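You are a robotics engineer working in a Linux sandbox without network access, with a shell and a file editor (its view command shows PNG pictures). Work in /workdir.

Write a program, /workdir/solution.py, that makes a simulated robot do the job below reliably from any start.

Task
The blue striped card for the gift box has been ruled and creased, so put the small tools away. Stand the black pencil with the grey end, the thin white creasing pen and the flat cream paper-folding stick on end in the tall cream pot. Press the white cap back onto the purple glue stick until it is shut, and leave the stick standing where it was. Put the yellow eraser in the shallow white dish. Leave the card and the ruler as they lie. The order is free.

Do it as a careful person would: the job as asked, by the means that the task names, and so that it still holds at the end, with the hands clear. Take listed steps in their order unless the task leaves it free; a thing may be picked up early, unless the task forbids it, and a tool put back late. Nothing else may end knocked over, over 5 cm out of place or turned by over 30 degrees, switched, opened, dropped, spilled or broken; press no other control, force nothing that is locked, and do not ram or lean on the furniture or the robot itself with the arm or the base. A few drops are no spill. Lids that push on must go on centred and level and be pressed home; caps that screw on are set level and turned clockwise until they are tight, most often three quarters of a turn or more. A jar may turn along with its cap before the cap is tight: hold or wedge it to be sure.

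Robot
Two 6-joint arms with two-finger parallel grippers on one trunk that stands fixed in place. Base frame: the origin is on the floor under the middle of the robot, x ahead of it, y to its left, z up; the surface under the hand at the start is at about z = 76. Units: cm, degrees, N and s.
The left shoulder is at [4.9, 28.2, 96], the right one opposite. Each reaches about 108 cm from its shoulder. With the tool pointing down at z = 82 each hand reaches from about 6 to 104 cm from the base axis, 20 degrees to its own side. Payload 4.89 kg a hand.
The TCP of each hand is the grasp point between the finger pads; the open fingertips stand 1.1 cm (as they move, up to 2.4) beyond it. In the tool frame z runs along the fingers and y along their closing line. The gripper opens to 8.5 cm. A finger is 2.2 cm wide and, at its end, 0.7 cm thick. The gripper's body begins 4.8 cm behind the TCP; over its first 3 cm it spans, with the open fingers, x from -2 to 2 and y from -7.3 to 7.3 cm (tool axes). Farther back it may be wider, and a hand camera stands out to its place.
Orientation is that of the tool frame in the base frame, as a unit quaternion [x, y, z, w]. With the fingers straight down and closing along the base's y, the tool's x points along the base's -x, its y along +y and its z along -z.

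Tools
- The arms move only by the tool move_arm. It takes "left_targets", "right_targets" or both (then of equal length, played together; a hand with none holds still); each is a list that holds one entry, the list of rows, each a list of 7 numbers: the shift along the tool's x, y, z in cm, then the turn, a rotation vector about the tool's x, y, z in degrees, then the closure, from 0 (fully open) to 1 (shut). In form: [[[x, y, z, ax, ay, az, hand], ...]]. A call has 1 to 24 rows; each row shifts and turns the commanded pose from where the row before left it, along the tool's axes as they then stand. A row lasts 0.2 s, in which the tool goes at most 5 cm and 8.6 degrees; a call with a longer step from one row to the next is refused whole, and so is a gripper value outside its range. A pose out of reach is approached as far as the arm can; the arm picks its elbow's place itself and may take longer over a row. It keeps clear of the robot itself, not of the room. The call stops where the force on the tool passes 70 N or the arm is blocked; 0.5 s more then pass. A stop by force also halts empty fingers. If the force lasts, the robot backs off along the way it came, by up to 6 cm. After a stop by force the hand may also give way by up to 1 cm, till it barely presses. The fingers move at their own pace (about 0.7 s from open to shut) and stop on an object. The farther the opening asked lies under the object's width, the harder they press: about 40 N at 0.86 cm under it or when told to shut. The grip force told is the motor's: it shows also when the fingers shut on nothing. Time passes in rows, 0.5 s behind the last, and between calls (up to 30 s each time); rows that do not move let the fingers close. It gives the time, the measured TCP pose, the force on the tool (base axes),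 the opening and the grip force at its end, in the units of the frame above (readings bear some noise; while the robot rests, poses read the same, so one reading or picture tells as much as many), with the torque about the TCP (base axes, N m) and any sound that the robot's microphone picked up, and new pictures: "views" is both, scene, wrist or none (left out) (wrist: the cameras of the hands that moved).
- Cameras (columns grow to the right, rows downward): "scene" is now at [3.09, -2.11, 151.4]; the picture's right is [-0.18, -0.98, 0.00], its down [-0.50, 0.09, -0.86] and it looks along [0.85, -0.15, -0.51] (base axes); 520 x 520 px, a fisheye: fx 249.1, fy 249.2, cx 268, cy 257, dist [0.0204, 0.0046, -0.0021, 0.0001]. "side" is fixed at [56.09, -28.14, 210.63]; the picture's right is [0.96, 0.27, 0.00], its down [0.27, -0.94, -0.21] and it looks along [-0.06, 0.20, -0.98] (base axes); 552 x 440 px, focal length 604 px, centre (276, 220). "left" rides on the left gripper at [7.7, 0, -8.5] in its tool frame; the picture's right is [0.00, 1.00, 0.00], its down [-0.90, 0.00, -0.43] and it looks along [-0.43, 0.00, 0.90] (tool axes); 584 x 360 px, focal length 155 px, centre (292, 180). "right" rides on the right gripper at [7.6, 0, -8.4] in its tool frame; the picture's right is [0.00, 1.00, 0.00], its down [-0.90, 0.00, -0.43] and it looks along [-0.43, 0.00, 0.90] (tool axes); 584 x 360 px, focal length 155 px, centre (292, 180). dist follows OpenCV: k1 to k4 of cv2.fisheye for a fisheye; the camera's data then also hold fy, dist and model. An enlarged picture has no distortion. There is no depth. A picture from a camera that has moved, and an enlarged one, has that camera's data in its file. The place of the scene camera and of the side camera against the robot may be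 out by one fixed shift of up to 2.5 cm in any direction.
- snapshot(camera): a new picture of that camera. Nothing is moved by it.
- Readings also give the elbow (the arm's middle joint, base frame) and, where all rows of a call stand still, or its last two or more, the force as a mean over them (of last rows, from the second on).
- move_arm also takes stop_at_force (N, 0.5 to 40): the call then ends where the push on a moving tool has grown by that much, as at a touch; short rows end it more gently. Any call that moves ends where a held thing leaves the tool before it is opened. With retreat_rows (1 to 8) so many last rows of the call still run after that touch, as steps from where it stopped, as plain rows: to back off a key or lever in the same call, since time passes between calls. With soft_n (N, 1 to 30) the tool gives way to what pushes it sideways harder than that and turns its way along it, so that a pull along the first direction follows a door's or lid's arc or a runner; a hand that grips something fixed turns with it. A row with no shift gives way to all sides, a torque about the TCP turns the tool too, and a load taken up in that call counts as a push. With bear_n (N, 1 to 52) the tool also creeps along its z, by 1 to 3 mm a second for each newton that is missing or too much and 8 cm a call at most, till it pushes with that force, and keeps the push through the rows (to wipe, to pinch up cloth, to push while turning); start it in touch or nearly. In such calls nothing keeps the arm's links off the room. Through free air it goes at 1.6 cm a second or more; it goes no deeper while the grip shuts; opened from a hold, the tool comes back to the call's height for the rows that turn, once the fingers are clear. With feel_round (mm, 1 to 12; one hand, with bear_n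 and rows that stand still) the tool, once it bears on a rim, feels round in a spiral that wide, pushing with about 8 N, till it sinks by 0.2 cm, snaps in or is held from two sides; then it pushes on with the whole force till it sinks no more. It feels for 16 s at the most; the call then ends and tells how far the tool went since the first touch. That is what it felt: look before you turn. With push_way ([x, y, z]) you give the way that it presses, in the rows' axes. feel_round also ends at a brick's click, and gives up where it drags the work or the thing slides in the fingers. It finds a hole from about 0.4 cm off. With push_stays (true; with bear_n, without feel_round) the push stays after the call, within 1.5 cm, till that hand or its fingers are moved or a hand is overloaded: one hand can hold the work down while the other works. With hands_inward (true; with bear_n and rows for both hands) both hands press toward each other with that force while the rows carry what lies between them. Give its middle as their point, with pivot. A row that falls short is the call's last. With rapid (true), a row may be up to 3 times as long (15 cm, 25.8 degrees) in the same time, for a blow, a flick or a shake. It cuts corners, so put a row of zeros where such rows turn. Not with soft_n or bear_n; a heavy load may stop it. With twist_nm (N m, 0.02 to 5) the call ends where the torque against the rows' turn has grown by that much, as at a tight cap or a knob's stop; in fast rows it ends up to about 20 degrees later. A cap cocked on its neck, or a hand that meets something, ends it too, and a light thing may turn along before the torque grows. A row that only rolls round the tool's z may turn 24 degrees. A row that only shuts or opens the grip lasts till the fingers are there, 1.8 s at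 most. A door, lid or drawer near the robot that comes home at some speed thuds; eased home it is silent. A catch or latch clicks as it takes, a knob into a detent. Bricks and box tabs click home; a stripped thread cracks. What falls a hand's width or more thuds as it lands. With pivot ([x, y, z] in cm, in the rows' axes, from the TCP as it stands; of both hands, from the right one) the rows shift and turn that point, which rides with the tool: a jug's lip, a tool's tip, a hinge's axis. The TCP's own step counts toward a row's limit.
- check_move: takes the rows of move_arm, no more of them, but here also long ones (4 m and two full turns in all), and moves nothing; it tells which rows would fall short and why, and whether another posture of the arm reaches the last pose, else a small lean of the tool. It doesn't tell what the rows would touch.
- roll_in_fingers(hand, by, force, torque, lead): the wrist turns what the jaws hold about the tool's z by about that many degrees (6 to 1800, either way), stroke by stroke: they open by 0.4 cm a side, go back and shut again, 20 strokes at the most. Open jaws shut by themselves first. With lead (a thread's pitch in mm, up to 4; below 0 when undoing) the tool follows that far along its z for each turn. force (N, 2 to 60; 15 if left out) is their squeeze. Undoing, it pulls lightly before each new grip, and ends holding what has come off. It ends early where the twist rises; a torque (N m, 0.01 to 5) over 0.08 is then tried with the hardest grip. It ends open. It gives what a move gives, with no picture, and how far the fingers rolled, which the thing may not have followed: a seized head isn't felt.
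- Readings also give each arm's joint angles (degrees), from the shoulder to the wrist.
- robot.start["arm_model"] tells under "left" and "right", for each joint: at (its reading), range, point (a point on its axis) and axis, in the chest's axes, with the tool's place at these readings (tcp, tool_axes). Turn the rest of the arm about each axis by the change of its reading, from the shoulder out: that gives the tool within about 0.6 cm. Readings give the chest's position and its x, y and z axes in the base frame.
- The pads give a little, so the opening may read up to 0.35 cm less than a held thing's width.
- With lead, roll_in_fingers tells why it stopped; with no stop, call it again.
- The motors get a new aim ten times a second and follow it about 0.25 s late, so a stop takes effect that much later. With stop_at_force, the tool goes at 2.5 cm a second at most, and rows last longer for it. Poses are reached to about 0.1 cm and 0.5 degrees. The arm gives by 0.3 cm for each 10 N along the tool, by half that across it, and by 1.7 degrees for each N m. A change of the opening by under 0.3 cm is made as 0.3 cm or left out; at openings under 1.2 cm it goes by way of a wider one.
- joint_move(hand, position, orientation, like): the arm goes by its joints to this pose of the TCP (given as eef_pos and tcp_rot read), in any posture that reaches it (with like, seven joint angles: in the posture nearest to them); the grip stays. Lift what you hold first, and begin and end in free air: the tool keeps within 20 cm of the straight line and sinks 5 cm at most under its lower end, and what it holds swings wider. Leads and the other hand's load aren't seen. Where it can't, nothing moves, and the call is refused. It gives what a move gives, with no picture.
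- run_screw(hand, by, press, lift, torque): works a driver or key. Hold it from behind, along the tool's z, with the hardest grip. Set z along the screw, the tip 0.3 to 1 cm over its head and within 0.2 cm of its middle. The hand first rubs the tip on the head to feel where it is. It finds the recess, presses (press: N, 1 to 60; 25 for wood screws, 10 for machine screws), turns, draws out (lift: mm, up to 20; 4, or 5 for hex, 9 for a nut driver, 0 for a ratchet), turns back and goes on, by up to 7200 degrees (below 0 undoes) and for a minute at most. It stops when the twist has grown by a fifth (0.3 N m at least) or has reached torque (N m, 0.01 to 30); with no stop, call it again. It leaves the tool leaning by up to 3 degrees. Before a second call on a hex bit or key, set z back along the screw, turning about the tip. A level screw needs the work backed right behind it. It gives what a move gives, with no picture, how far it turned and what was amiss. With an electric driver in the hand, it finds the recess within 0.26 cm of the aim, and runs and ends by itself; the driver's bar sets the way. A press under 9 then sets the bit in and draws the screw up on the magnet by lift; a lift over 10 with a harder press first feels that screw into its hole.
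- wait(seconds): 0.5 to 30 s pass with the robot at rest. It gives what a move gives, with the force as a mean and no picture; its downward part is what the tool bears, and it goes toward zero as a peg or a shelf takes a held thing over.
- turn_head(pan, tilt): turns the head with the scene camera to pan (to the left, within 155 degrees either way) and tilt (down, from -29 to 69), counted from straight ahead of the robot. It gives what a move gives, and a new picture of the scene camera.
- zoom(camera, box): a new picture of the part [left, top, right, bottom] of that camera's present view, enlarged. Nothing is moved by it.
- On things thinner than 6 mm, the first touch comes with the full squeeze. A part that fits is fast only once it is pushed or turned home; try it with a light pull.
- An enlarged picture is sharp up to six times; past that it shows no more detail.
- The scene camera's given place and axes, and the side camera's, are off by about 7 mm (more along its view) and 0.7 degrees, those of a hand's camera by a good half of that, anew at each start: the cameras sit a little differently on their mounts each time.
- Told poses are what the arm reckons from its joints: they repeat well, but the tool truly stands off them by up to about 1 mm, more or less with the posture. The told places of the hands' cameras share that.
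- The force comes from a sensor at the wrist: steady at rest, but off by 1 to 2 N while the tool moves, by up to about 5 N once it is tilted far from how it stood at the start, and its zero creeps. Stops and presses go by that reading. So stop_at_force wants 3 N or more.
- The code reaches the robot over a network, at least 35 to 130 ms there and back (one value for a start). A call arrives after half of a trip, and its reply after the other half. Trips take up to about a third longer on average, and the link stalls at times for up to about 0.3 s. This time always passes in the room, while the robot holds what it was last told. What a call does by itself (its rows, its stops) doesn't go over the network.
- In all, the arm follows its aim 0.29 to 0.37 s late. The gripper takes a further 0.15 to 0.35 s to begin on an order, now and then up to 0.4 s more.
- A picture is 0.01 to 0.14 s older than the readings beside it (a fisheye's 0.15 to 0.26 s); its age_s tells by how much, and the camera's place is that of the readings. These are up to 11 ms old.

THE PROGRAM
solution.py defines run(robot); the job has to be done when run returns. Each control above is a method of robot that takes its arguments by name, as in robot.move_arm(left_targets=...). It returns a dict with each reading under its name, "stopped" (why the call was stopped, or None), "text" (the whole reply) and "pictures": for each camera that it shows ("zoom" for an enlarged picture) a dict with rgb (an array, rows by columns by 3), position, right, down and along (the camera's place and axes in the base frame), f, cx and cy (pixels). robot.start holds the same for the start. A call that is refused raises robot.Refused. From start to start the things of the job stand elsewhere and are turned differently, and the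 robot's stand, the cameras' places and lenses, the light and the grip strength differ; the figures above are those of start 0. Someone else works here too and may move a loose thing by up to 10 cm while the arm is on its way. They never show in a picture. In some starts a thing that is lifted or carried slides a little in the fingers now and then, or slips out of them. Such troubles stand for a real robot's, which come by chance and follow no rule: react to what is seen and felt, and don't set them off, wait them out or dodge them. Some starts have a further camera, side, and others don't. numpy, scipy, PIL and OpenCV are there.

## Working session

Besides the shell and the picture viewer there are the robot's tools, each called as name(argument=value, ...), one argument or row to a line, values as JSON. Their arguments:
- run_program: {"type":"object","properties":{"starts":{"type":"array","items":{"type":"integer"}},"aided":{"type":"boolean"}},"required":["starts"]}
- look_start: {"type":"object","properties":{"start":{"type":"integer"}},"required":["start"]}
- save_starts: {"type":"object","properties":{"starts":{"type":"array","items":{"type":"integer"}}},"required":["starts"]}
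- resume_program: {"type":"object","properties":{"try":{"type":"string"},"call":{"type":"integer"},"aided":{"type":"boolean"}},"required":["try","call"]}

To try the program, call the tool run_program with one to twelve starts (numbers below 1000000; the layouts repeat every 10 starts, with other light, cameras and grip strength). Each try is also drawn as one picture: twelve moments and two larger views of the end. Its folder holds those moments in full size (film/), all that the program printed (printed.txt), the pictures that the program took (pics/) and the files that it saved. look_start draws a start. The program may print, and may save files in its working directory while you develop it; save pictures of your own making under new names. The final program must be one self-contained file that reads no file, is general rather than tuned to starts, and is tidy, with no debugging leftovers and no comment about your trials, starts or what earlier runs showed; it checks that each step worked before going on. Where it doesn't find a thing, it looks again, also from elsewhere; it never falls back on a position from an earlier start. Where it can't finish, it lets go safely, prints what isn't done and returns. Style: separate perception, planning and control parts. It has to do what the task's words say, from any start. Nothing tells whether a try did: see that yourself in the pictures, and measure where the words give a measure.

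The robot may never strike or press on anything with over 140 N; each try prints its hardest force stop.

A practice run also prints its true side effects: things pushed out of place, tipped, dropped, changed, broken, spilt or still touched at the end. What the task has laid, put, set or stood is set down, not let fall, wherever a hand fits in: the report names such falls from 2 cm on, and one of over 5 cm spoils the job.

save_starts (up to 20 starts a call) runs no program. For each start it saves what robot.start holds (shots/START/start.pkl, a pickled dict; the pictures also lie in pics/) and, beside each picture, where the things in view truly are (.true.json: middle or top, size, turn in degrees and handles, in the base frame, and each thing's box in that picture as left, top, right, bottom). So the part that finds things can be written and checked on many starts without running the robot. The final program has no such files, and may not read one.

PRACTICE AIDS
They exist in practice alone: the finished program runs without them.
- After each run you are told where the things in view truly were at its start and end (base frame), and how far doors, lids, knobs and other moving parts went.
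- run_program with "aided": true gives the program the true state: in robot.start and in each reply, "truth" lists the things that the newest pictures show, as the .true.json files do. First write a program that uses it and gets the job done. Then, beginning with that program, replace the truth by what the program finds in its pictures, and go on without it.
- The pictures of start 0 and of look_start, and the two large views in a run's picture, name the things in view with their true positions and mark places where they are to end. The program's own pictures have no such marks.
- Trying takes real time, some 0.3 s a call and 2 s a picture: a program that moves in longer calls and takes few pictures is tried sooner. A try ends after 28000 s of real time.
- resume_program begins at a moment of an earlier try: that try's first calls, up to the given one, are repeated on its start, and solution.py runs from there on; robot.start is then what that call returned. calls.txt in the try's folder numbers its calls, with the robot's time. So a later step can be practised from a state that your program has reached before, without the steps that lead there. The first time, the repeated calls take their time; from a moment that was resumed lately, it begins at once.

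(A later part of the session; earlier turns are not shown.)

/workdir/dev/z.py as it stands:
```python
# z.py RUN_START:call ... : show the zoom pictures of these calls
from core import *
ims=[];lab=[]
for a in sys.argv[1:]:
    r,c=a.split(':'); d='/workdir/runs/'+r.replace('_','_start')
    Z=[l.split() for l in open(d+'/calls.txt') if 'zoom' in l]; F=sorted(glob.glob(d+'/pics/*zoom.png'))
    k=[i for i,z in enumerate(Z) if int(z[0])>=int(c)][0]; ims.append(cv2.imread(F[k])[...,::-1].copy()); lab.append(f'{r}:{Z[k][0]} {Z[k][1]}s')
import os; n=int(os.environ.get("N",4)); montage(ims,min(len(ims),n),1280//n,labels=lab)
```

View /workdir/dev/a.png

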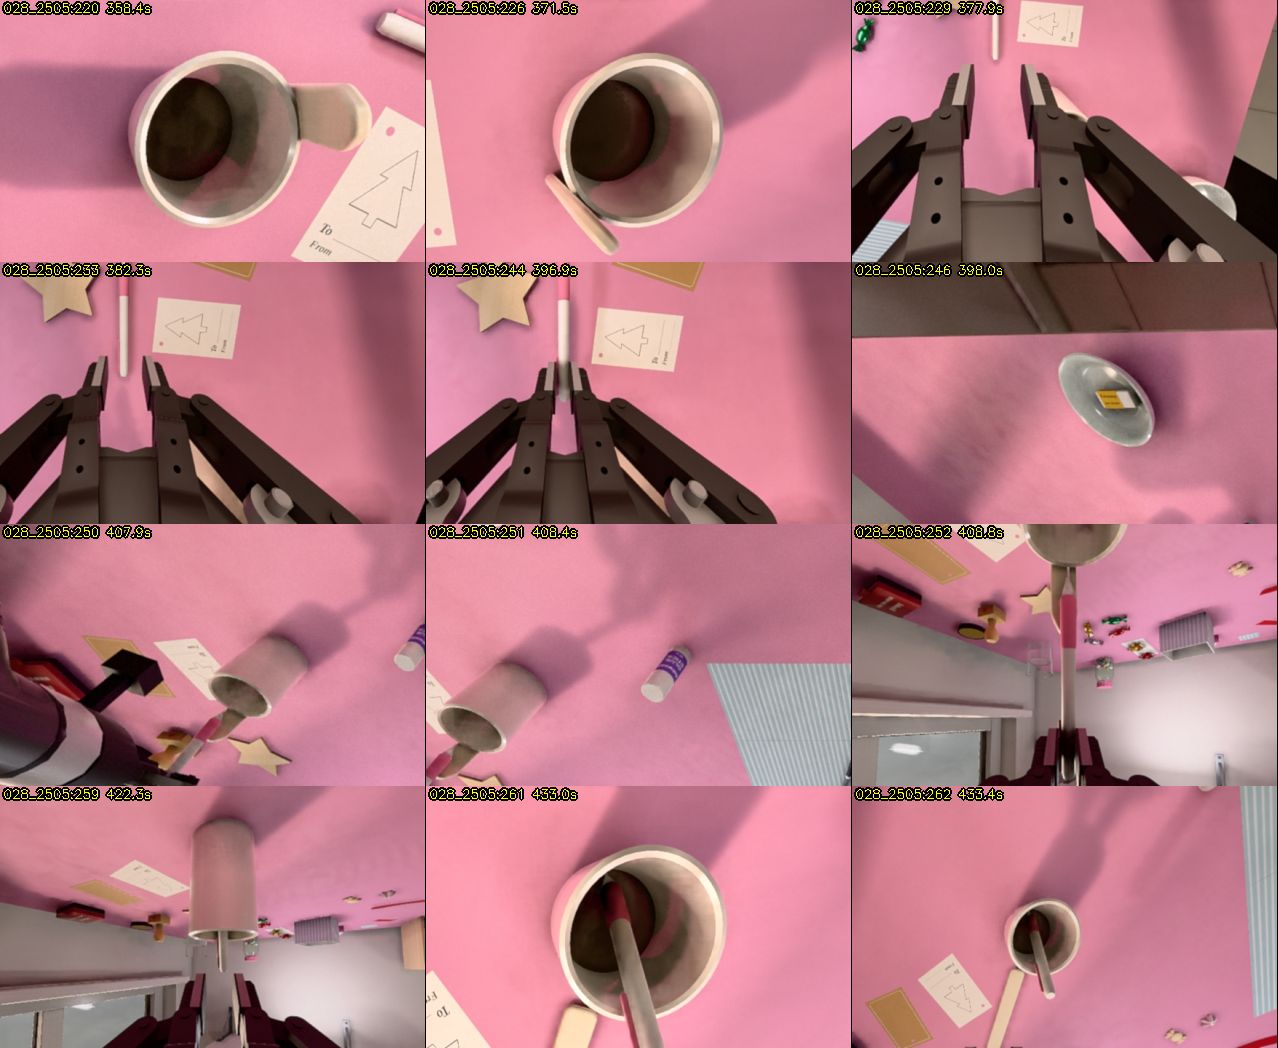

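```bash
cd /workdir/dev; export OMP_NUM_THREADS=1 OPENBLAS_NUM_THREADS=1; N=3 python z.py $(for c in 182 189 198 199 207 210 211 215 218; do echo 028_2505:$c; done); sed -n '170,198p' ../runs/028_start2505/calls.txt | grep move | cut -c1-140 | tr '\n' ';'; cat parts/4_control.py; sed -n 1,150p parts/3_planning.py
```

```text
172 277.6 s move_arm;173 278.5 s move_arm;177 282.8 s move_arm;183 289.4 s move_arm;184 291.9 s move_arm;185 292.8 s move_arm;186 294.5 s move_arm;187 296.2 s move_arm;188 297.5 s move_arm;194 304.7 s move_arm;195 309.0 s move_arm;196 313.3 s move_arm;197 314.2 s move_arm;# ----------------------------------------------------------------------------
# Control
# ----------------------------------------------------------------------------

class Arm:
    """Moves one hand and keeps track of its commanded pose and its readings."""

    def __init__(self, robot, side):
        self.robot, self.side = robot, side
        self.kinematics = Kinematics(robot.start["arm_model"][side], np.array(robot.start["chest position"]))
        self.reply = robot.start
        self.aim, self.aim_axes = self.position, self.axes
        self.closure = 1.0 - min(self.gap / FULL_GAP, 1.0)
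        self.held = None

    @property
    def position(self):
        return np.array(self.reply[f"{self.side}_eef_pos"], float)

    @property
    def axes(self):
        return Rotation.from_quat(self.reply[f"{self.side}_tcp_rot"]).as_matrix()

    @property
    def gap(self):
        return float(self.reply[f"{self.side}_finger_gap"])

    @property
    def push(self):
        """How hard the tool presses down."""
        return float(self.reply[f"{self.side}_wrist_force"][2])

    @property
    def pose(self):
        """The commanded hand pose."""
        x, y, z = self.aim_axes.T
        return np.r_[self.aim, heading(y) - 90.0, np.degrees(np.arctan2(x[2], -z[2]))]

    @property
    def load(self):
        """The held thing in the base frame."""
        return self.held.in_base(self.position, self.axes)

    @property
    def hand(self):
        """The hand as it sets out on a path, with the fingers as wide as they are about to be."""
        return Grasp(self.side, self.pose, self.gap if self.held else FULL_GAP * (1 - self.closure), self.held)

    def to_base(self, points):
        return self.position + np.asarray(points) @ self.axes.T

    def heard(self, sound):
        return any(line.startswith("heard") and sound in line for line in self.reply["text"].splitlines())

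    def move(self, *waypoints, step=4.0, turn=7.5, rest=0, touch=None):
        """Go through the waypoints. With a touch force given, tell whether a touch ended the move."""
        poses, last = [], self.pose
        whole_turns = 360.0 * np.round((waypoints[0][3] - last[3]) / 360.0)
        last[3] += whole_turns
        for pose in waypoints:
            change = pose - last
            rows = max(np.linalg.norm(change[:3]) / step, np.linalg.norm(change[3:]) / turn)
            if rows > 0.002:
                shares = np.ones(int(np.ceil(rows)))
                if step > 1.0 and rows > 0.5:
                    shares = np.r_[0.4, shares, 0.3]
                poses += [last + share * change for share in np.cumsum(shares) / shares.sum()]
            last = pose
        poses += [last] * (rest or int(not poses))
        options = {} if touch is None else {"stop_at_force": touch}
        for chunk in np.array_split(np.array(poses), -(-len(poses) // 24)):
            stopped = self.send(chunk, options)
            if stopped and touch is not None and "force" in stopped:
                return True
            if stopped:
                raise Setback(f"the {self.side} arm stopped: {stopped}")
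        return False

    def feel_along(self, waypoints):
        """Creep through the waypoints until the tool is stopped twice on the way to one of them."""
        for pose in waypoints:
            if all(self.move(pose, step=0.11, turn=1.3, touch=4.0) for _ in range(2)):
                return

    def send(self, poses, options):
        """Run one call; tell why it ended early, if it did."""
        rows, position, axes = [], self.aim, self.aim_axes
        for pose in poses:
            new_axes = tool_axes(pose[3], pose[4])
            turn = Rotation.from_matrix(axes.T @ new_axes).as_rotvec(degrees=True)
            rows.append([float(v) for v in (*((pose[:3] - position) @ axes), *turn, self.closure)])
            position, axes = pose[:3], new_axes
        self.command(self.robot.move_arm, **{f"{self.side}_targets": [rows]}, **options)
        stopped = self.reply["stopped"]
        if not stopped and np.linalg.norm(self.position - position) > 1.2 + abs(self.push) / 15.0:
            stopped = "it fell short"
        turned_as_told = Rotation.from_matrix(axes.T @ self.axes).magnitude() < np.radians(1.0)
        self.aim = self.position if stopped else position
        self.aim_axes = axes if turned_as_told or not stopped else self.axes
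        return stopped

    def command(self, control, **arguments):
        try:
            self.reply = control(**arguments)
        except self.robot.Refused as refusal:
            raise Setback(f"the {self.side} arm refused: {refusal}") from refusal

    def swing_to(self, pose):
        """Go to a pose in free air by the joints, into the posture that the planner counts on."""
        joints = np.insert(self.kinematics.solve(pose[None])[0][0], 2, 0.0)
        self.command(self.robot.joint_move, hand=self.side, position=pose[:3].tolist(), like=joints.tolist(),
                     orientation=Rotation.from_matrix(tool_axes(*pose[3:])).as_quat().tolist())
        self.aim, self.aim_axes = self.position, self.axes

    def travel(self, waypoints):
        """Move through free air, and take up what the commanded pose has drifted by."""
        self.move(*waypoints, step=4.0 if self.held is None else 3.0)
        error = self.position - self.aim
        if np.linalg.norm(error) > 0.12:
            self.aim = self.aim + 0.8 * error
            self.move(waypoints[-1])

    def set_gap(self, gap):
        self.closure = float(np.clip(1.0 - gap / FULL_GAP, 0.0, 1.0))
        self.move(self.pose, rest=3)

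    def grip(self, width):
        """Ease the fingers shut on a thing of this width, else open them again; tell whether they hold it."""
        opening = self.gap
        with suppress(Setback):
            self.set_gap(width + 0.4)
            self.set_gap(0.0)
            if EMPTY_GAP < self.gap < width + 0.45:
                return True
        self.set_gap(opening)
        return False

    def release(self, play):
        self.held = None
        self.set_gap(self.gap + play)


# ----------------------------------------------------------------------------
# Planning
# ----------------------------------------------------------------------------

HOVER = 4.0
POT_ENTRY = 11.0
DISH_ENTRY = 4.5
OVERHANG = 6.0
REST = {"left": np.array([42.0, 30.0, 128.0, 0.0, -22.0]),
        "right": np.array([42.0, -30.0, 128.0, 0.0, -22.0])}
MIDDLE = np.array([55.0, 0.0, DESK])
YAWS = np.arange(-180.0, 180.0, 15.0)
UNUSABLE = 1e3

Grasp = namedtuple("Grasp", "side pose gap held")
Insertion = namedtuple("Insertion", "yaw lean foot")
Option = namedtuple("Option", "cost pose insertion", defaults=[None])


class NoGrasp(Setback):
    """A thing cannot be taken, from where it lies, in a way that suits the step."""


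def distance_to(thing, points):
    """How far points lie from a thing's surface; the pot and the dish are hollow."""
    length, width, thickness = thing.size
    offset = points - thing.centre
    along = offset @ thing.axis
    offset = offset - along[..., None] * thing.axis
    if thing.name in RODS or thing.name == "eraser":
        play = (width - thickness) / 2
        offset = offset - np.clip(offset @ thing.across, -play, play)[..., None] * thing.across
        beyond = np.maximum(np.abs(along) - (length - thickness) / 2, 0)
        return np.hypot(np.linalg.norm(offset, axis=-1), beyond) - thickness / 2
    aside, beyond = np.linalg.norm(offset, axis=-1) - width / 2, np.abs(along) - length / 2
    if thing.name in ("pot", "dish"):
        aside = np.maximum(aside, -aside - (SIZES["pot"].width / 2 - POT_BORE))
    return np.hypot(np.maximum(aside, 0), np.maximum(beyond, 0)) + np.minimum(np.maximum(aside, beyond), 0)


def hanging_end(held):
    """The free end of a held rod and the direction to it, in the tool frame."""
    way = held.axis * np.sign(held.axis[0])
    return held.centre + way * held.size.length / 2, way


def pitch_to_hang(way):
    """The pitch at which this direction of the tool frame points straight down."""
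    return -np.degrees(np.arctan2(way[0], way[2]))


def insertion_pose(held, pot, insertion, height):
    """The hand pose with the rod's end on the insertion line, at a height above the pot's foot."""
    end, way = hanging_end(held)
    slope = np.tan(np.radians(insertion.lean)) * level(insertion.yaw)
    place = pot.foot + insertion.foot + height * UP + (height - POT_FLOOR) * slope
    return pose_with(end, place, insertion.yaw, pitch_to_hang(way) + insertion.lean)


def capping_pose(held, stick, yaw, aside, height, tilt):
    """The hand pose that puts the low inner lip of the tilted cap beside the stick's top edge."""
    pitch = pitch_to_hang(-held.axis)
    lip = held.foot + CAP_BORE * level(yaw) @ tool_axes(yaw, pitch)
    return pose_with(lip, stick.top + (NECK_RADIUS + aside) * level(yaw) + height * UP, yaw, pitch + tilt)


def resting_pose(held, spot, yaw, pitch):
    """The hand pose in which the held thing rests on a spot."""
    return pose_with(held.centre, spot + UP * held.extent(UP @ tool_axes(yaw, pitch)) / 2, yaw, pitch)


def laying_pose(held, spot, yaw):
    """The hand pose in which a held block lies flat on a spot."""
    normals = np.array([held.across, np.cross(held.axis, held.across)])
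    down = max([*normals, *-normals], key=lambda normal: normal[2])
    return resting_pose(held, spot, yaw, pitch_to_hang(down))


def adjusted(grasp, thing):
    """The pose of a grasp on a thing whose place has been measured anew."""
    planned = tool_axes(*grasp.pose[3:]) @ grasp.held.axis
    turn = wrap(2 * (heading(thing.axis) - heading(planned))) / 2 if abs(thing.axis[2]) < 0.5 else 0.0
    return pose_with(grasp.held.centre, thing.centre, grasp.pose[3] + turn, grasp.pose[4])


def rod_grasps(rod):
    """Poses that take a rod, with their costs: best by one end, so that it can hang from the raised hand."""
    ways = [(0.0, 20, 0.0), (0.0, 12, 0.7), (0.0, 4, 2.5), (0.0, 30, 3.0), (1.2, 20, 3.0), (1.2, 10, 3.5),
            (5.0, 0, 8.0), (5.0, 30, 8.0)]
    for sense, (further_in, pitch, cost) in itertools.product((1, -1), ways):
        by_point = sense < 0 and rod.name != "folding stick"
        inset = further_in + ({"pen": 2.5, "pencil": 2.2}[rod.name] if by_point else 1.5)
        place = rod.centre - sense * rod.axis * (rod.size.length / 2 - inset)
        yaw, corner = heading(-sense * rod.axis), [-FINGER_HALF_WIDTH, 0, FINGERTIP]
        yield pose_with(corner, np.r_[place[:2], DESK + 0.1], yaw, pitch), cost + 0.8 * by_point + 0.3 * (sense < 0)


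def eraser_grasps(eraser):
    for turn, pitch in itertools.product((0, 90, 180, 270), (0, -15, 15, -30, 30)):
        place = np.r_[eraser.centre[:2], DESK + 0.25 + FINGER_HALF_WIDTH * abs(np.sin(np.radians(pitch)))]
        pose = pose_with([0, 0, FINGERTIP], place, heading(eraser.axis) + turn, pitch)
        yield pose, abs(pitch) / 10 + turn % 180 / 30


def cap_grasps(cap):
    """Poses that take an upright cap clear of its rim, and any other so that it can be given a quarter turn."""
    if cap.upright:
        return [(pose_with([0, 0, FINGERTIP], cap.foot + 0.75 * UP, yaw, 0), 0.0) for yaw in YAWS]
    along, against, costs = heading(cap.axis), heading(-cap.axis), {-45: 0.0, 45: 2.0, 0: 30.0}
    ways = [(along, 45), (against, -45), (along, 0), (against, 0)] if cap.axis[2] > -0.5 else grid(YAWS, [*costs])
    return [(pose_with([0, 0, FINGERTIP - 0.3], cap.centre, yaw, pitch), costs[pitch]) for yaw, pitch in ways]


GRASPS = {"cap": cap_grasps, "eraser": eraser_grasps, **dict.fromkeys(RODS, rod_grasps)}


class Planner:
    """Chooses grasps, places and paths by reach and by clearance."""

    def __init__(self, world, arms):
        self.world, self.arms = world, arms
        self.failed_grasps = []
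        self.resting = {arm.side: other.kinematics.spheres(REST[other.side], 2.5)
                        for arm, other in itertools.permutations(arms.values())}

    def clearance(self, side, poses, gap, held=None, ignore=()):
        """For each pose: the joint angles, their slack, and the free room round hand, load and arm."""
        joints, slack, links = self.arms[side].kinematics.solve(poses)
        spheres = hand_spheres(gap) if held is None else np.vstack([hand_spheres(gap), held.spheres()])
        points = np.concatenate([carried(poses, spheres), links], axis=1)
        radii = np.r_[spheres[:, 3], np.full(links.shape[1], LINK_RADIUS)]
        bulky = radii > 1.2
        room = np.where(bulky, points[..., 2] - DESK, np.inf)
        room[:, len(spheres):] -= SIZES["pot"].length
        room = np.minimum(room, points[..., 1] - self.world.corner[1] + OVERHANG)
        for name, thing in self.world.things.items():
            if name not in ignore:
                room = np.minimum(room, distance_to(thing, points))
        for *centre, radius in self.resting[side][self.resting[side][:, 3] > 4.0]:
            room[:, bulky] = np.minimum(room[:, bulky], np.linalg.norm(points[:, bulky] - centre, axis=-1) - radius)
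        return joints, slack, (room - radii).min(axis=1)

    def costs(self, side, sequences, gap, ignore=()):
        """The cost of each sequence of poses: low where it is easy to reach and well clear."""
        sequences = np.array(sequences)
        poses = sequences.reshape(-1, 5)
        joints, slack, room = self.clearance(side, poses, gap, ignore=ignore)
        cost = (3.0 / np.clip(room, 0.1, 4.0) + 30.0 / np.clip(slack, 1.0, 30.0) + np.abs(joints[:, 5]) / 300.0
                + self.clutter_cost(poses, gap) + UNUSABLE * ((slack < 4.0) | (room < 0.1)))
        return cost.reshape(sequences.shape[:2]).max(axis=1)
```

View /workdir/dev/a.png

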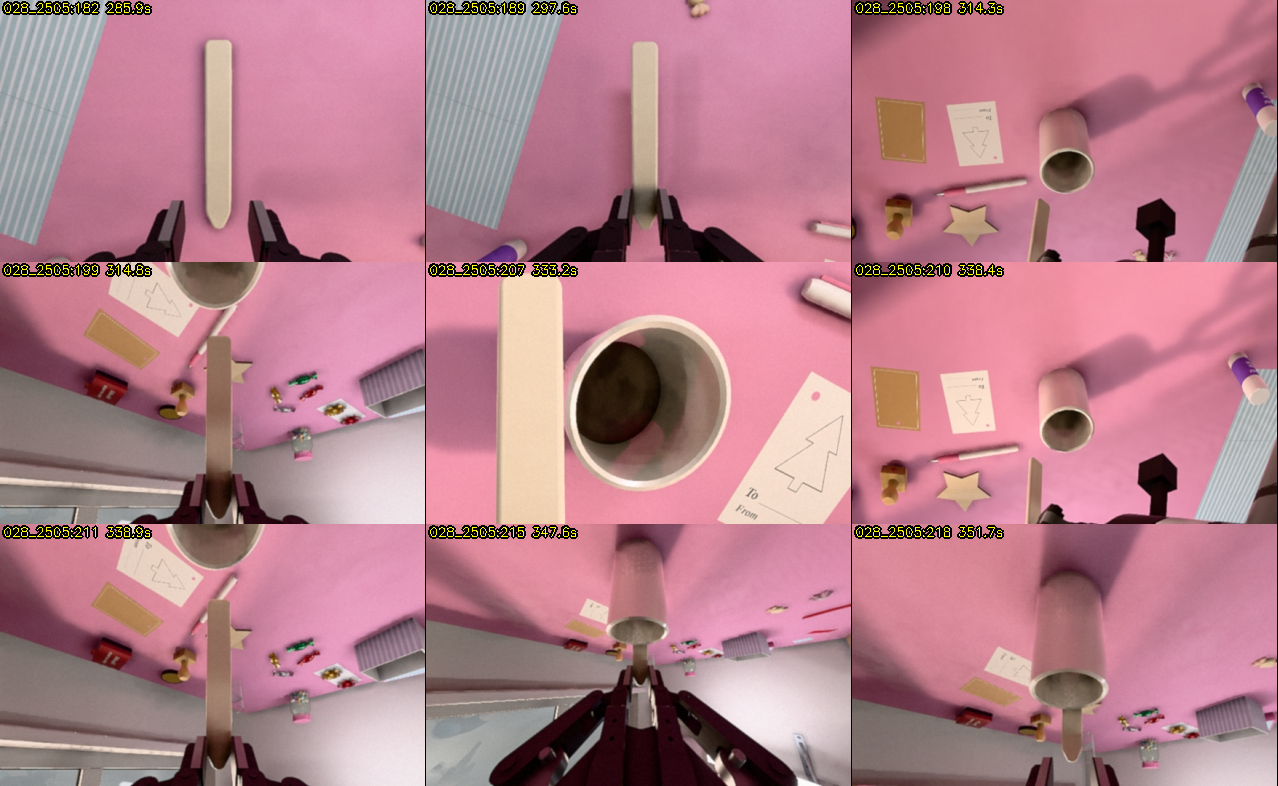

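```bash
cd /workdir/dev; cat parts/2a_camera.py; ls; cat $(ls ../runs/028_start2505/pics/*zoom.json | head -1); cat common.py; ls ../runs | cut -c1-3 | uniq -c | tr '\n' ' '
```

```text
# ----------------------------------------------------------------------------
# Perception: cameras and pictures
# ----------------------------------------------------------------------------

MAX_ZOOM = 6.0
TILE_OVERLAP = 0.1
EDGE_DIRECTIONS = 8

# A colour is one or more ranges of pinkness, of warmth and of brightness against the surroundings.
LIT = (-0.8, 3.0)
COLOURS = {
    "white": [((-0.04, 0.06), (-0.02, 0.15), LIT)],
    "bright white": [((-0.04, 0.07), (-0.02, 0.15), (-0.2, 3.0))],
    "cream": [((-0.04, 0.09), (0.12, 0.3), LIT)],
    "mirrored white": [((-0.02, 0.19), (0.02, 0.25), LIT)],
    "glossy white": [((-0.02, 0.25), (0.02, 0.35), LIT)],
    "desk-lit white": [((0.07, 0.3), (0.1, 0.42), (-3.0, 3.0))],
    "shaded white": [((-0.11, 0.04), (0.02, 0.6), (-3.0, 0.0))],
    "shaded cream": [((0.0, 0.16), (0.26, 0.6), (-3.0, -0.1))],
    "yellow": [((-2.0, 0.02), (0.38, 4.0), LIT)],
    "purple": [((0.28, 2.0), (-1.0, 0.0), (-1.2, 3.0))],
    "rose": [((0.26, 0.7), (0.25, 0.52), LIT)],
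    "grey": [((-0.05, 0.13), (-0.35, 0.07), (-3.0, 0.15))],
    "black": [((-0.05, 0.22), (-0.42, 0.13), (-3.0, -0.4)), ((-0.05, 0.5), (-0.2, 0.35), (-3.0, -0.85))],
    "desk": [((0.16, 0.33), (0.14, 0.3), LIT)],
    "card": [((-0.05, 0.01), (-0.17, -0.04), LIT)],
}
COLOURS["bare"] = COLOURS["desk"] + COLOURS["card"]
COLOURS["any white"] = COLOURS["white"] + COLOURS["shaded white"]
COLOURS["side-lit white"] = COLOURS["bright white"] + COLOURS["desk-lit white"]
COLOURS["hollow"] = COLOURS["shaded white"] + COLOURS["shaded cream"]
COLOUR_SLACK = np.array([0.06, 0.07, 0.25], np.float32)
LOST_IN_GLARE = np.array([0.07, 0.09, 0.0], np.float32)
CLEAR_CONTRAST = np.array([0.09, 0.09, 0.3], np.float32)


@dataclass(frozen=True)
class Pinhole:
    """A camera's place, its axes as rows (right, down, along), focal length and picture centre."""
    position: np.ndarray
    axes: np.ndarray
    focal: float
    centre: np.ndarray

    @classmethod
    def of(cls, picture):
        axes = np.array([picture["right"], picture["down"], picture["along"]], float)
        return cls(np.array(picture["position"], float), axes, picture["f"], np.array([picture["cx"], picture["cy"]]))

    def project(self, points):
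        local = (points - self.position) @ self.axes.T
        return self.centre + self.focal * local[..., :2] / np.maximum(local[..., 2:], 0.1)

    def rays(self, pixels):
        return unit((pixels - self.centre) / self.focal @ self.axes[:2] + self.axes[2])

    def pixels_per_cm(self, points):
        return self.focal / np.maximum((points - self.position) @ self.axes[2], 1.0)

    def doubt(self, point):
        """How far off a thing on the desk may seem from here."""
        offset = self.position - point
        return 0.15 + 0.014 * (offset @ offset) / max(offset[2], 3.0)


class View:
    """A picture with its camera's lens and colour cast, and the spheres of the robot that hide a part of it."""
    CELL = 4

    def __init__(self, rgb, lens, cast, blockers):
        self.rgb, self.lens, self.cast = rgb, lens, cast
        self.size = np.array(rgb.shape[1::-1])
        rays = lens.rays(np.dstack(np.meshgrid(*(np.arange(0, side, self.CELL) for side in self.size))))
        self.clear = np.ones(rays.shape[:2], bool)
        for *centre, radius in blockers:
            offset = centre - lens.position
            self.clear &= rays @ offset < np.sqrt(max(offset @ offset - radius ** 2, 0))

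    @cached_property
    def tints(self):
        red, green, blue = cv2.split(np.log(cv2.GaussianBlur(self.rgb + np.float32(24), (0, 0), 0.8)))
        brightness = np.maximum.reduce([red, green, blue])
        brightness -= cv2.blur(brightness, (201, 201))
        return np.dstack([(red + blue) / 2 - green, red - blue, brightness]) - np.float32(self.cast)

    @cached_property
    def glare(self):
        """How nearly the red is overexposed, from 0 to 1."""
        return np.clip((self.rgb[..., :1] - np.float32(235)) / 18, 0, 1)

    @cached_property
    def edge_distances(self):
        """For each direction, how far each pixel lies from an edge that runs that way."""
        dx, dy = (cv2.Sobel(cv2.GaussianBlur(self.rgb, (0, 0), 1.2), cv2.CV_16S, *way) for way in ((1, 0), (0, 1)))
        edges = cv2.Canny(dx, dy, 18, 30, L2gradient=True) > 0
        doubled_angle = np.angle(-((dx[edges] + 1j * dy[edges]) ** 2).sum(axis=1))
        distances = []
        for direction in np.linspace(0, 2 * np.pi, EDGE_DIRECTIONS, endpoint=False):
            empty = np.ones(edges.shape, np.uint8)
            empty[edges] = np.cos(doubled_angle - direction) < 0.75
            distances.append(cv2.distanceTransform(empty, cv2.DIST_L2, 3))
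        return np.minimum(distances, 1e3)

    def pixels(self, points):
        """The rows and columns at which points appear, and whether they are in sight."""
        exact = self.lens.project(points)
        column, row = np.moveaxis(np.clip(exact, 0, self.size - 1).astype(int), -1, 0)
        inside = (np.abs(exact[..., 0] - column) < 1) & (np.abs(exact[..., 1] - row) < 1)
        return row, column, inside & self.clear[row // self.CELL, column // self.CELL]

    def past(self, screens, points):
        """Whether points show past these standing things."""
        return ~np.any([screen.hides(points, self.lens.position, 0.2) for screen in screens], axis=0)

    def colour_match(self, points, colour):
        """How well the points suit a colour, from 0 to 1, and whether they are in sight."""
        row, column, in_sight = self.pixels(points)
        least = self.tints[row, column]
        most = least + self.glare[row, column] * LOST_IN_GLARE
        misses = [(np.maximum(low - most, least - high) / COLOUR_SLACK).max(axis=-1)
                  for low, high in np.array(COLOURS[colour], np.float32).transpose(0, 2, 1)]
        return np.clip(1 - np.min(misses, axis=0), 0, 1), in_sight

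    def contrast(self, points, others):
        """How clearly the points differ in colour from the others, from 0 to 1."""
        here, there = self.pixels(points)[:2], self.pixels(others)[:2]
        difference = (self.tints[here] - self.tints[there]) * (1 + self.glare[there])
        return np.minimum(np.linalg.norm(difference / CLEAR_CONTRAST, axis=-1), 1.0)

    def edge_match(self, points, onward, tolerance):
        """How near the points lie to edges that run toward the onward points, from 0 to 1."""
        row, column, in_sight = self.pixels(points)
        run = self.lens.project(onward) - self.lens.project(points)
        direction = np.round(heading(run) * EDGE_DIRECTIONS / 180).astype(int) % EDGE_DIRECTIONS
        allowed = np.hypot(1.3, tolerance * self.lens.pixels_per_cm(points))
        return 1 / (1 + (self.edge_distances[direction, row, column] / allowed) ** 2), in_sight


class Camera:
    """A hand camera. It takes enlarged pictures of a part of the room and joins them."""

    def __init__(self, robot, arm, other_arm):
        self.robot, self.arm, self.other_arm = robot, arm, other_arm
        picture = robot.start["pictures"][arm.side]
        lens = Pinhole.of(picture)
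        self.size = np.array(picture["rgb"].shape[1::-1])
        self.mount = replace(lens, position=(lens.position - arm.position) @ arm.axes, axes=lens.axes @ arm.axes)
        self.correction, self.cast = np.zeros(3), np.zeros(3)

    @property
    def lens(self):
        return replace(self.mount, position=self.arm.to_base(self.mount.position),
                       axes=self.mount.axes @ self.arm.axes.T)

    def faces(self, point):
        """Whether the camera looks down on a point."""
        pixel = self.lens.project(point)
        return bool(np.all((pixel > 0) & (pixel < self.size))) and unit(self.lens.position - point)[2] > 0.42

    def blockers(self):
        """Spheres round the fingers, their load and the other arm."""
        spheres = finger_spheres(self.arm.gap)
        if self.arm.held is not None:
            spheres = np.vstack([spheres, self.arm.held.spheres() + [0, 0, 0, 0.3]])
        return np.vstack([np.c_[self.arm.to_base(spheres[:, :3]), spheres[:, 3]],
                          self.other_arm.kinematics.spheres(self.other_arm.pose, 0.5)])

    def look(self, points, tiles=(1, 1), past_hand=True):
        """A view of these points, joined from so many pictures across and down."""
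        pixels = np.clip(self.lens.project(points), 0, self.size)
        low, high = pixels.min(axis=0), pixels.max(axis=0)
        cover = 1 + (np.array(tiles) - 1) * (1 - TILE_OVERLAP)
        tile = self.size * max(((high - low) / (cover * self.size)).max(), 1 / MAX_ZOOM)
        extent = np.minimum(tile * cover, self.size)
        low = np.clip((low + high - extent) / 2, 0, self.size - extent)
        corners = itertools.product(*map(np.linspace, low, low + extent - tile, tiles))
        pictures = [self.robot.zoom(camera=self.arm.side, box=[int(v) for v in (*corner, *(corner + tile))])
                    ["pictures"]["zoom"] for corner in corners]
        lens = Pinhole.of(pictures[0])
        lens = replace(lens, position=lens.position + self.arm.axes @ self.correction)
        rgb = pictures[0]["rgb"] if len(pictures) == 1 else join_pictures(pictures)
        return View(rgb, lens, self.cast, self.blockers() if past_hand else ())


def join_pictures(pictures):
    """Blend overlapping pictures into the first one's pixel grid."""
    first = Pinhole.of(pictures[0])
    height, width = pictures[0]["rgb"].shape[:2]
    weight = (np.outer(np.bartlett(height), np.bartlett(width)) + 1e-4)[..., None]
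    scales = [first.focal / picture["f"] for picture in pictures]
    warps = [np.c_[scale * np.eye(2), first.centre - scale * Pinhole.of(picture).centre]
             for scale, picture in zip(scales, pictures)]
    size = tuple(int(v) for v in warps[-1] @ [width - 8, height - 8, 1])
    total = sum(cv2.warpAffine(np.dstack([picture["rgb"] * weight, weight]).astype(np.float32), warp, size)
                for picture, warp in zip(pictures, warps))
    return (total[..., :3] / np.maximum(total[..., 3:], 1e-6)).round().astype(np.uint8)


a.png
b.png
build.sh
capcheck.py
cast.pkl
clean.py
colplot.py
cols.py
cols2.pkl
cols2.py
common.py
core.py
core0.py
data.py
e_desk.pkl
e_desk.py
e_held.py
e_survey.pkl
ed.py
f1.txt
f2.txt
fac.pkl
fac.py
fac0.pkl
fake.py
fault.py
final_v1.py
griptest.py
lg.sh
lib0.py
lowfac.py
m_scene.png
m_side.png
model.py
mont.py
mounts.pkl
mounts.py
old_truth.py
ov.py
pads.py
padtune.py
parts
parts_v1
parts_v2
parts_v3
pottrace.py
rect.py
rep.py
show.py
spy.py
t1.py
t2.py
t_cap.py
t_cap2.py
t_cast.py
t_check.py
t_fs.py
t_fs2.py
t_fs3.py
t_held.py
t_pot.py
t_stick.py
t_survey.py
tune.py
v.py
z.py
{"position": [31.8, 30.08, 132.85], "right": [0.0007, 1.0, -0.0022], "down": [0.6767, 0.0011, 0.7363], "along": [0.7363, -0.0019, -0.6767], "f": 401.6, "cx": 297.2, "cy": 28.5, "age_s": 0.105}import pickle, json, glob, numpy as np
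def load(i):
    s=pickle.load(open(f'/workdir/shots/{i}/start.pkl','rb'))
    T={}
    for f in sorted(glob.glob(f'/workdir/shots/{i}/pics/*.true.json')):
        for t in json.load(open(f))['things']:
            T[(t['name'],tuple(t['centre']))]=t
    return s,list(T.values())
import cv2
def logs(pat='01[1-9]*'):
    for d in sorted(glob.glob(f'/workdir/runs/{pat}')):
        try: L=pickle.load(open(d+'/log.pkl','rb'))
        except Exception: continue
        for i,e in enumerate(L['log']): e['id']=d.split('/')[-1].replace('start','')+f':{i}'
        yield d.split('/')[-1],L
def rgb(e): return cv2.imdecode(e['png'],1)
def entry(id):
    r,i=id.split(':'); a,b=r.split('_')
    L=next(logs(f'{a}_start{b}'))[1]; return L['log'][int(i)],L
def montage(ims,cols,w,out='/workdir/dev/a.png',labels=None,h=None):
    h=h or int(w*ims[0].shape[0]/ims[0].shape[1]); M=np.zeros((-(-len(ims)//cols)*h,cols*w,3),np.uint8)
    for k,im in enumerate(ims):
        sc=min(w/im.shape[1],h/im.shape[0])
        im=cv2.resize(im,(int(im.shape[1]*sc),int(im.shape[0]*sc)),interpolation=cv2.INTER_AREA if sc<1 else cv2.INTER_CUBIC)
        if labels: cv2.putText(im,labels[k],(3,12),0,0.42,(0,0,0),3);cv2.putText(im,labels[k],(3,12),0,0.42,(255,255,0),1)
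        M[k//cols*h:k//cols*h+im.shape[0],k%cols*w:k%cols*w+im.shape[1]]=im
    cv2.imwrite(out,M[...,::-1])
      1 002       1 003       1 004       1 005       1 006       3 007       1 008       1 009       1 010       2 011       8 012       2 013       9 014       6 015       6 016       3 017       3 018      12 019       1 020       1 021      12 022       1 023      10 024       1 025       1 026       1 027      10 028 
```

```bash
cd /workdir/dev; cat build.sh; cat spy.py 2>/dev/null || ls parts; sed -n '/^class Thing/,/^class Kin/p' parts/1_things.py
```

```text
#!/bin/bash
cd /workdir
cat dev/parts/{0_head,1_things,2a_camera,2b_shapes,2c_eyes,3_planning,4_control,5_job}.py > solution.py
cp solution.py dev/clean.py
for x in "$@"; do cat dev/$x.py >> solution.py; done


import pickle, time, traceback, functools
NAMES={'graphite pencil':'pencil','creasing pen':'pen','paper burnisher':'folding stick','eraser':'eraser','glue stick cap':'cap','glue stick':'glue stick','brush pot':'pot','bead dish':'dish'}
np.set_printoptions(precision=2,suppress=True,linewidth=200)
class Spy:
    def __init__(s,robot):
        s.r=robot; s.start=robot.start; s.Refused=robot.Refused; s.T={}; s.fresh=set(); s.log=[]; s.note(robot.start); s.last=robot.start; s.n=0; s.stack=[]
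    def note(s,r):
        for t in r.get('truth',[]):
            if t['name'] in NAMES: s.T[NAMES[t['name']]]=t; s.fresh.add(NAMES[t['name']])
    def say(s,*a): print(f"{s.n:4d} {s.last.get('clock',0):6.1f}",' '*len(s.stack),*a)
    def __getattr__(s,k):
        def f(**kw):
            r=getattr(s.r,k)(**kw); s.n+=1
            if 'left_eef_pos' in r: s.last=r; s.fresh=set()
            s.note(r)
            if 'heard' in r['text']: s.say('HEARD',[l for l in r['text'].splitlines() if 'heard' in l])
            if r.get('stopped'):
                side='left' if 'left_targets' in kw else 'right'
                s.say('stop:',r['stopped'][:60],np.array(r[side+'_eef_pos']),np.array(r[side+'_wrist_force']))
            if k=='joint_move': s.say('JOINT MOVE')
            return r
        return f
    def err(s,t):
        if t is None or t.name not in s.T: return ''
        e=t.centre-s.T[t.name]['centre']
        return f"err{'' if t.name in s.fresh else '(stale)'} {e}"+(' BIGERR' if np.linalg.norm(e)>1.5 and t.name in s.fresh else '')
SPY=None
def show(v):
    if isinstance(v,Arm): return v.side
    if isinstance(v,Thing): return f"<{v.name} {v.centre} {v.axis} {SPY.err(v)}>"
    if isinstance(v,Match): return f"{v.score:.2f} {show(v.thing)}"
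    if isinstance(v,(float,np.floating)): return f"{v:.2f}"
    if isinstance(v,Grasp): return f"{v.side} {v.pose} gap {v.gap:.1f}"
    if isinstance(v,np.ndarray): return str(v) if v.size<8 else ''
    if isinstance(v,(str,bool,np.bool_,int,Insertion)) or v is None: return str(v)
    if isinstance(v,list) and all(isinstance(x,str) for x in v): return str(v)
    return ''
def traced(f,enter=False,args=True):
    @functools.wraps(f)
    def g(*a,**k):
        head=f.__name__+' '+(' '.join(filter(None,map(show,a))) if args else '')
        if enter: SPY.say(head)
        SPY.stack.append((f.__name__,*[x for x in a if isinstance(x,str)])); t=time.process_time()
        try: r=f(*a,**k)
        finally: SPY.stack.pop()
        if not enter: SPY.say(head,'->',show(r),f"({time.process_time()-t:.1f}s)")
        return r
    return g
for n in 'take_stock inspect pick leave confirm recover bring_out stand_in_pot put_in_dish fit_cap press_cap go'.split(): setattr(Job,n,traced(getattr(Job,n),True))
for n in 'track measure contents scan search'.split(): setattr(Eyes,n,traced(getattr(Eyes,n)))
Job.hook_cap=traced(Job.hook_cap); Eyes.find_near=traced(Eyes.find_near,args=False); Planner.best_grasp=traced(Planner.best_grasp,args=False)
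for n in 'fit_in_hand fit_on_stick search_pot desk_corner colour_cast mount_error'.split(): globals()[n]=traced(globals()[n],args=False)
_sd=search_desk
def search_desk(view,name,*a,**k):
    r=_sd(view,name,*a,**k)
    if SPY.stack[-1][0]!='find_near':
        r2=sorted(r,key=lambda m:-m.score); SPY.say('best',show(best_match(r)),'next',[round(float(m.score),2) for m in r2[1:] if m.thing.distance(r2[0].thing)>2][:1])
    return r
_look=Camera.look
def look(c,*a,**k):
    v=_look(c,*a,**k); arm=c.arm; R=SPY
    R.log.append(dict(tag=R.stack[-1] if R.stack else ('calib',),side=arm.side,png=cv2.imencode('.jpg',v.rgb,[cv2.IMWRITE_JPEG_QUALITY,98,cv2.IMWRITE_JPEG_SAMPLING_FACTOR,cv2.IMWRITE_JPEG_SAMPLING_FACTOR_444])[1],lens=vars(v.lens),cast=v.cast,blockers=c.blockers() if k.get('past_hand',True) else (),truth=dict(R.T),fresh=set(R.fresh),call=R.n,clock=R.last['clock'],
        tool=(arm.position,arm.axes,arm.gap),held=arm.held and vars(arm.held),corner=R.job.world.corner,clutter=R.job.world.clutter.astype('f2'),world={n:vars(t) for n,t in R.job.world.things.items()}))
    return v
Camera.look=look
_init=Job.__init__
def init(s,robot): _init(s,robot); robot.job=s
Job.__init__=init
_run=run
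def run(robot):
    global SPY
    SPY=Spy(robot)
    try: _run(SPY)
    except Exception: print('CRASH',traceback.format_exc())
    SPY.say('END cpu',round(time.process_time()))
    pickle.dump(dict(start=SPY.start,log=SPY.log),open('log.pkl','wb'))
    print(' '*2600)
class Thing:
    """A thing's middle, the direction of its length (to its point or top) and of its width.

    With rows of these in place of single vectors it stands for many poses of the thing.
    """
    name: str
    centre: np.ndarray
    axis: np.ndarray
    across: np.ndarray

    @classmethod
    def along(cls, name, centre, axis):
        """The thing with its width level."""
        return cls(name, np.asarray(centre, float), axis, level(heading(axis) + 90.0))

    def __getitem__(self, rows):
        return Thing(self.name, self.centre[rows], self.axis[rows], self.across[rows])

    @property
    def size(self):
        return SIZES[self.name]

    @property
    def foot(self):
        return self.centre - self.axis * self.size.length / 2

    @property
    def top(self):
        return self.centre + self.axis * self.size.length / 2

    @property
    def upright(self):
        return self.axis[2] > 0.9

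    def extent(self, direction):
        """How far the thing reaches along a direction."""
        along, across, through = np.abs([self.axis, self.across, np.cross(self.axis, self.across)] @ direction)
        return along * self.size.length + np.hypot(across * self.size.width, through * self.size.thickness)

    def distance(self, other):
        """How far the ends lie from those of another pose of this thing."""
        return np.linalg.norm([self.foot - other.foot, self.top - other.top], axis=-1).max(axis=0)

    def moved(self, moves, pivot=None):
        """The thing shifted by a move's first three numbers and turned by its rotation vector."""
        pivot = self.centre if pivot is None else pivot
        turn = Rotation.from_rotvec(moves[..., 3:], degrees=True).as_matrix()
        return Thing(self.name, pivot + moves[..., :3] + turn @ (self.centre - pivot),
                     turn @ self.axis, turn @ self.across)

    def in_tool(self, origin, axes):
        return Thing(self.name, (self.centre - origin) @ axes, self.axis @ axes, self.across @ axes)

    def in_base(self, origin, axes):
        return Thing(self.name, origin + axes @ self.centre, axes @ self.axis, axes @ self.across)

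    def surroundings(self, margin):
        """Points that enclose the thing with a margin."""
        ring = (margin + self.size.width / 2) * level(np.arange(0.0, 360.0, 45.0))
        return np.vstack([self.foot + ring, self.top + ring])

    def hides(self, points, eye, margin=0.0):
        """Whether this standing thing is in the way from the points to an eye."""
        depth, to_eye = self.top[2] - points[..., 2], eye - points
        offset, run = (self.centre - points)[..., :2], to_eye[..., :2] / np.maximum(to_eye[..., 2:], 0.1)
        rise = np.clip((offset * run).sum(axis=-1) / ((run * run).sum(axis=-1) + 1e-9), 0, np.maximum(depth, 0))
        return (depth > 0) & (np.linalg.norm(offset - rise[..., None] * run, axis=-1) < self.size.width / 2 + margin)

    def spheres(self):
        """Spheres that fill a slim thing."""
        length, width, thickness = self.size
        if self.name in ("cap", "glue stick"):
            length += 0.4 * thickness
        steps = np.linspace(-0.5, 0.5, int(1.5 * length / thickness)) * (length - thickness)
        lanes = np.linspace(-0.5, 0.5, 3) * (width - thickness) if width > 1.5 * thickness else [0.0]
        return np.array([[*(self.centre + step * self.axis + lane * self.across), thickness / 2]
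                         for step in steps for lane in lanes])


@dataclass
class World:
    """What is known of the desk: its near right corner, the job's things, and points that other things may fill.

    A thing is unchecked from when a hand lets go of it until it is seen again.
    """
    corner: np.ndarray = field(default_factory=lambda: FAR_CORNER * [0, -1])
    things: dict = field(default_factory=dict)
    unchecked: set = field(default_factory=set)
    clutter: np.ndarray = field(default_factory=lambda: np.zeros((0, 3)))

    def __getitem__(self, name):
        if name not in self.things:
            raise Setback(f"the {name} has not been found")
        return self.things[name]

    def missing(self):
        return [name for name in (*STANDING, *HOMES) if name not in self.things]

    def at_home(self, name):
        """Whether a thing is in or on the thing that it belongs to."""
        if name not in self.things or HOMES.get(name) not in self.things:
            return False
        thing, home = self[name], self[HOMES[name]]
        aside, height = np.linalg.norm((thing.centre - home.centre)[:2]), thing.centre[2] - DESK
        if name == "eraser":
            return aside < 3.5
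        return aside < home.size.width / 2 and 5.0 < height < 12.0 and abs(thing.axis[2]) > 0.8

    def cap_depth(self):
        """How far the cap has gone down over the glue stick."""
        return self["glue stick"].top[2] - self["cap"].foot[2] if self.at_home("cap") else 0.0

    def done(self, name):
        there = self.cap_depth() > CAP_TRAVEL - 0.25 if name == "cap" else self.at_home(name)
        return there and name not in self.unchecked

    def place(self, thing):
        """Note a thing's pose; what is in it or on it goes along."""
        for name, home in HOMES.items():
            if home == thing.name and self.at_home(name):
                self.things[name] = replace(self[name], centre=self[name].centre + thing.centre - self[home].centre)
        self.things[thing.name] = thing
        self.unchecked.discard(thing.name)

    def screens(self, name):
        """The tall things that may hide this one."""
        return [self[other] for other in ("pot", "glue stick") if other != name and other in self.things]

    def resting_spots(self, low, high, spacing, name=None):
        """A grid of the points between two corners on which a thing can rest."""
        low, high = np.maximum(low[:2], self.corner + 1.0), np.minimum(high[:2], FAR_CORNER)
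        spots = grid(np.arange(low[0], high[0], spacing), np.arange(low[1], high[1], spacing), [DESK])
        if "dish" in self.things and name in HOMES:
            spots[np.linalg.norm(spots - self["dish"].foot, axis=1) < 3.5, 2] += DISH_FLOOR
        return spots
```

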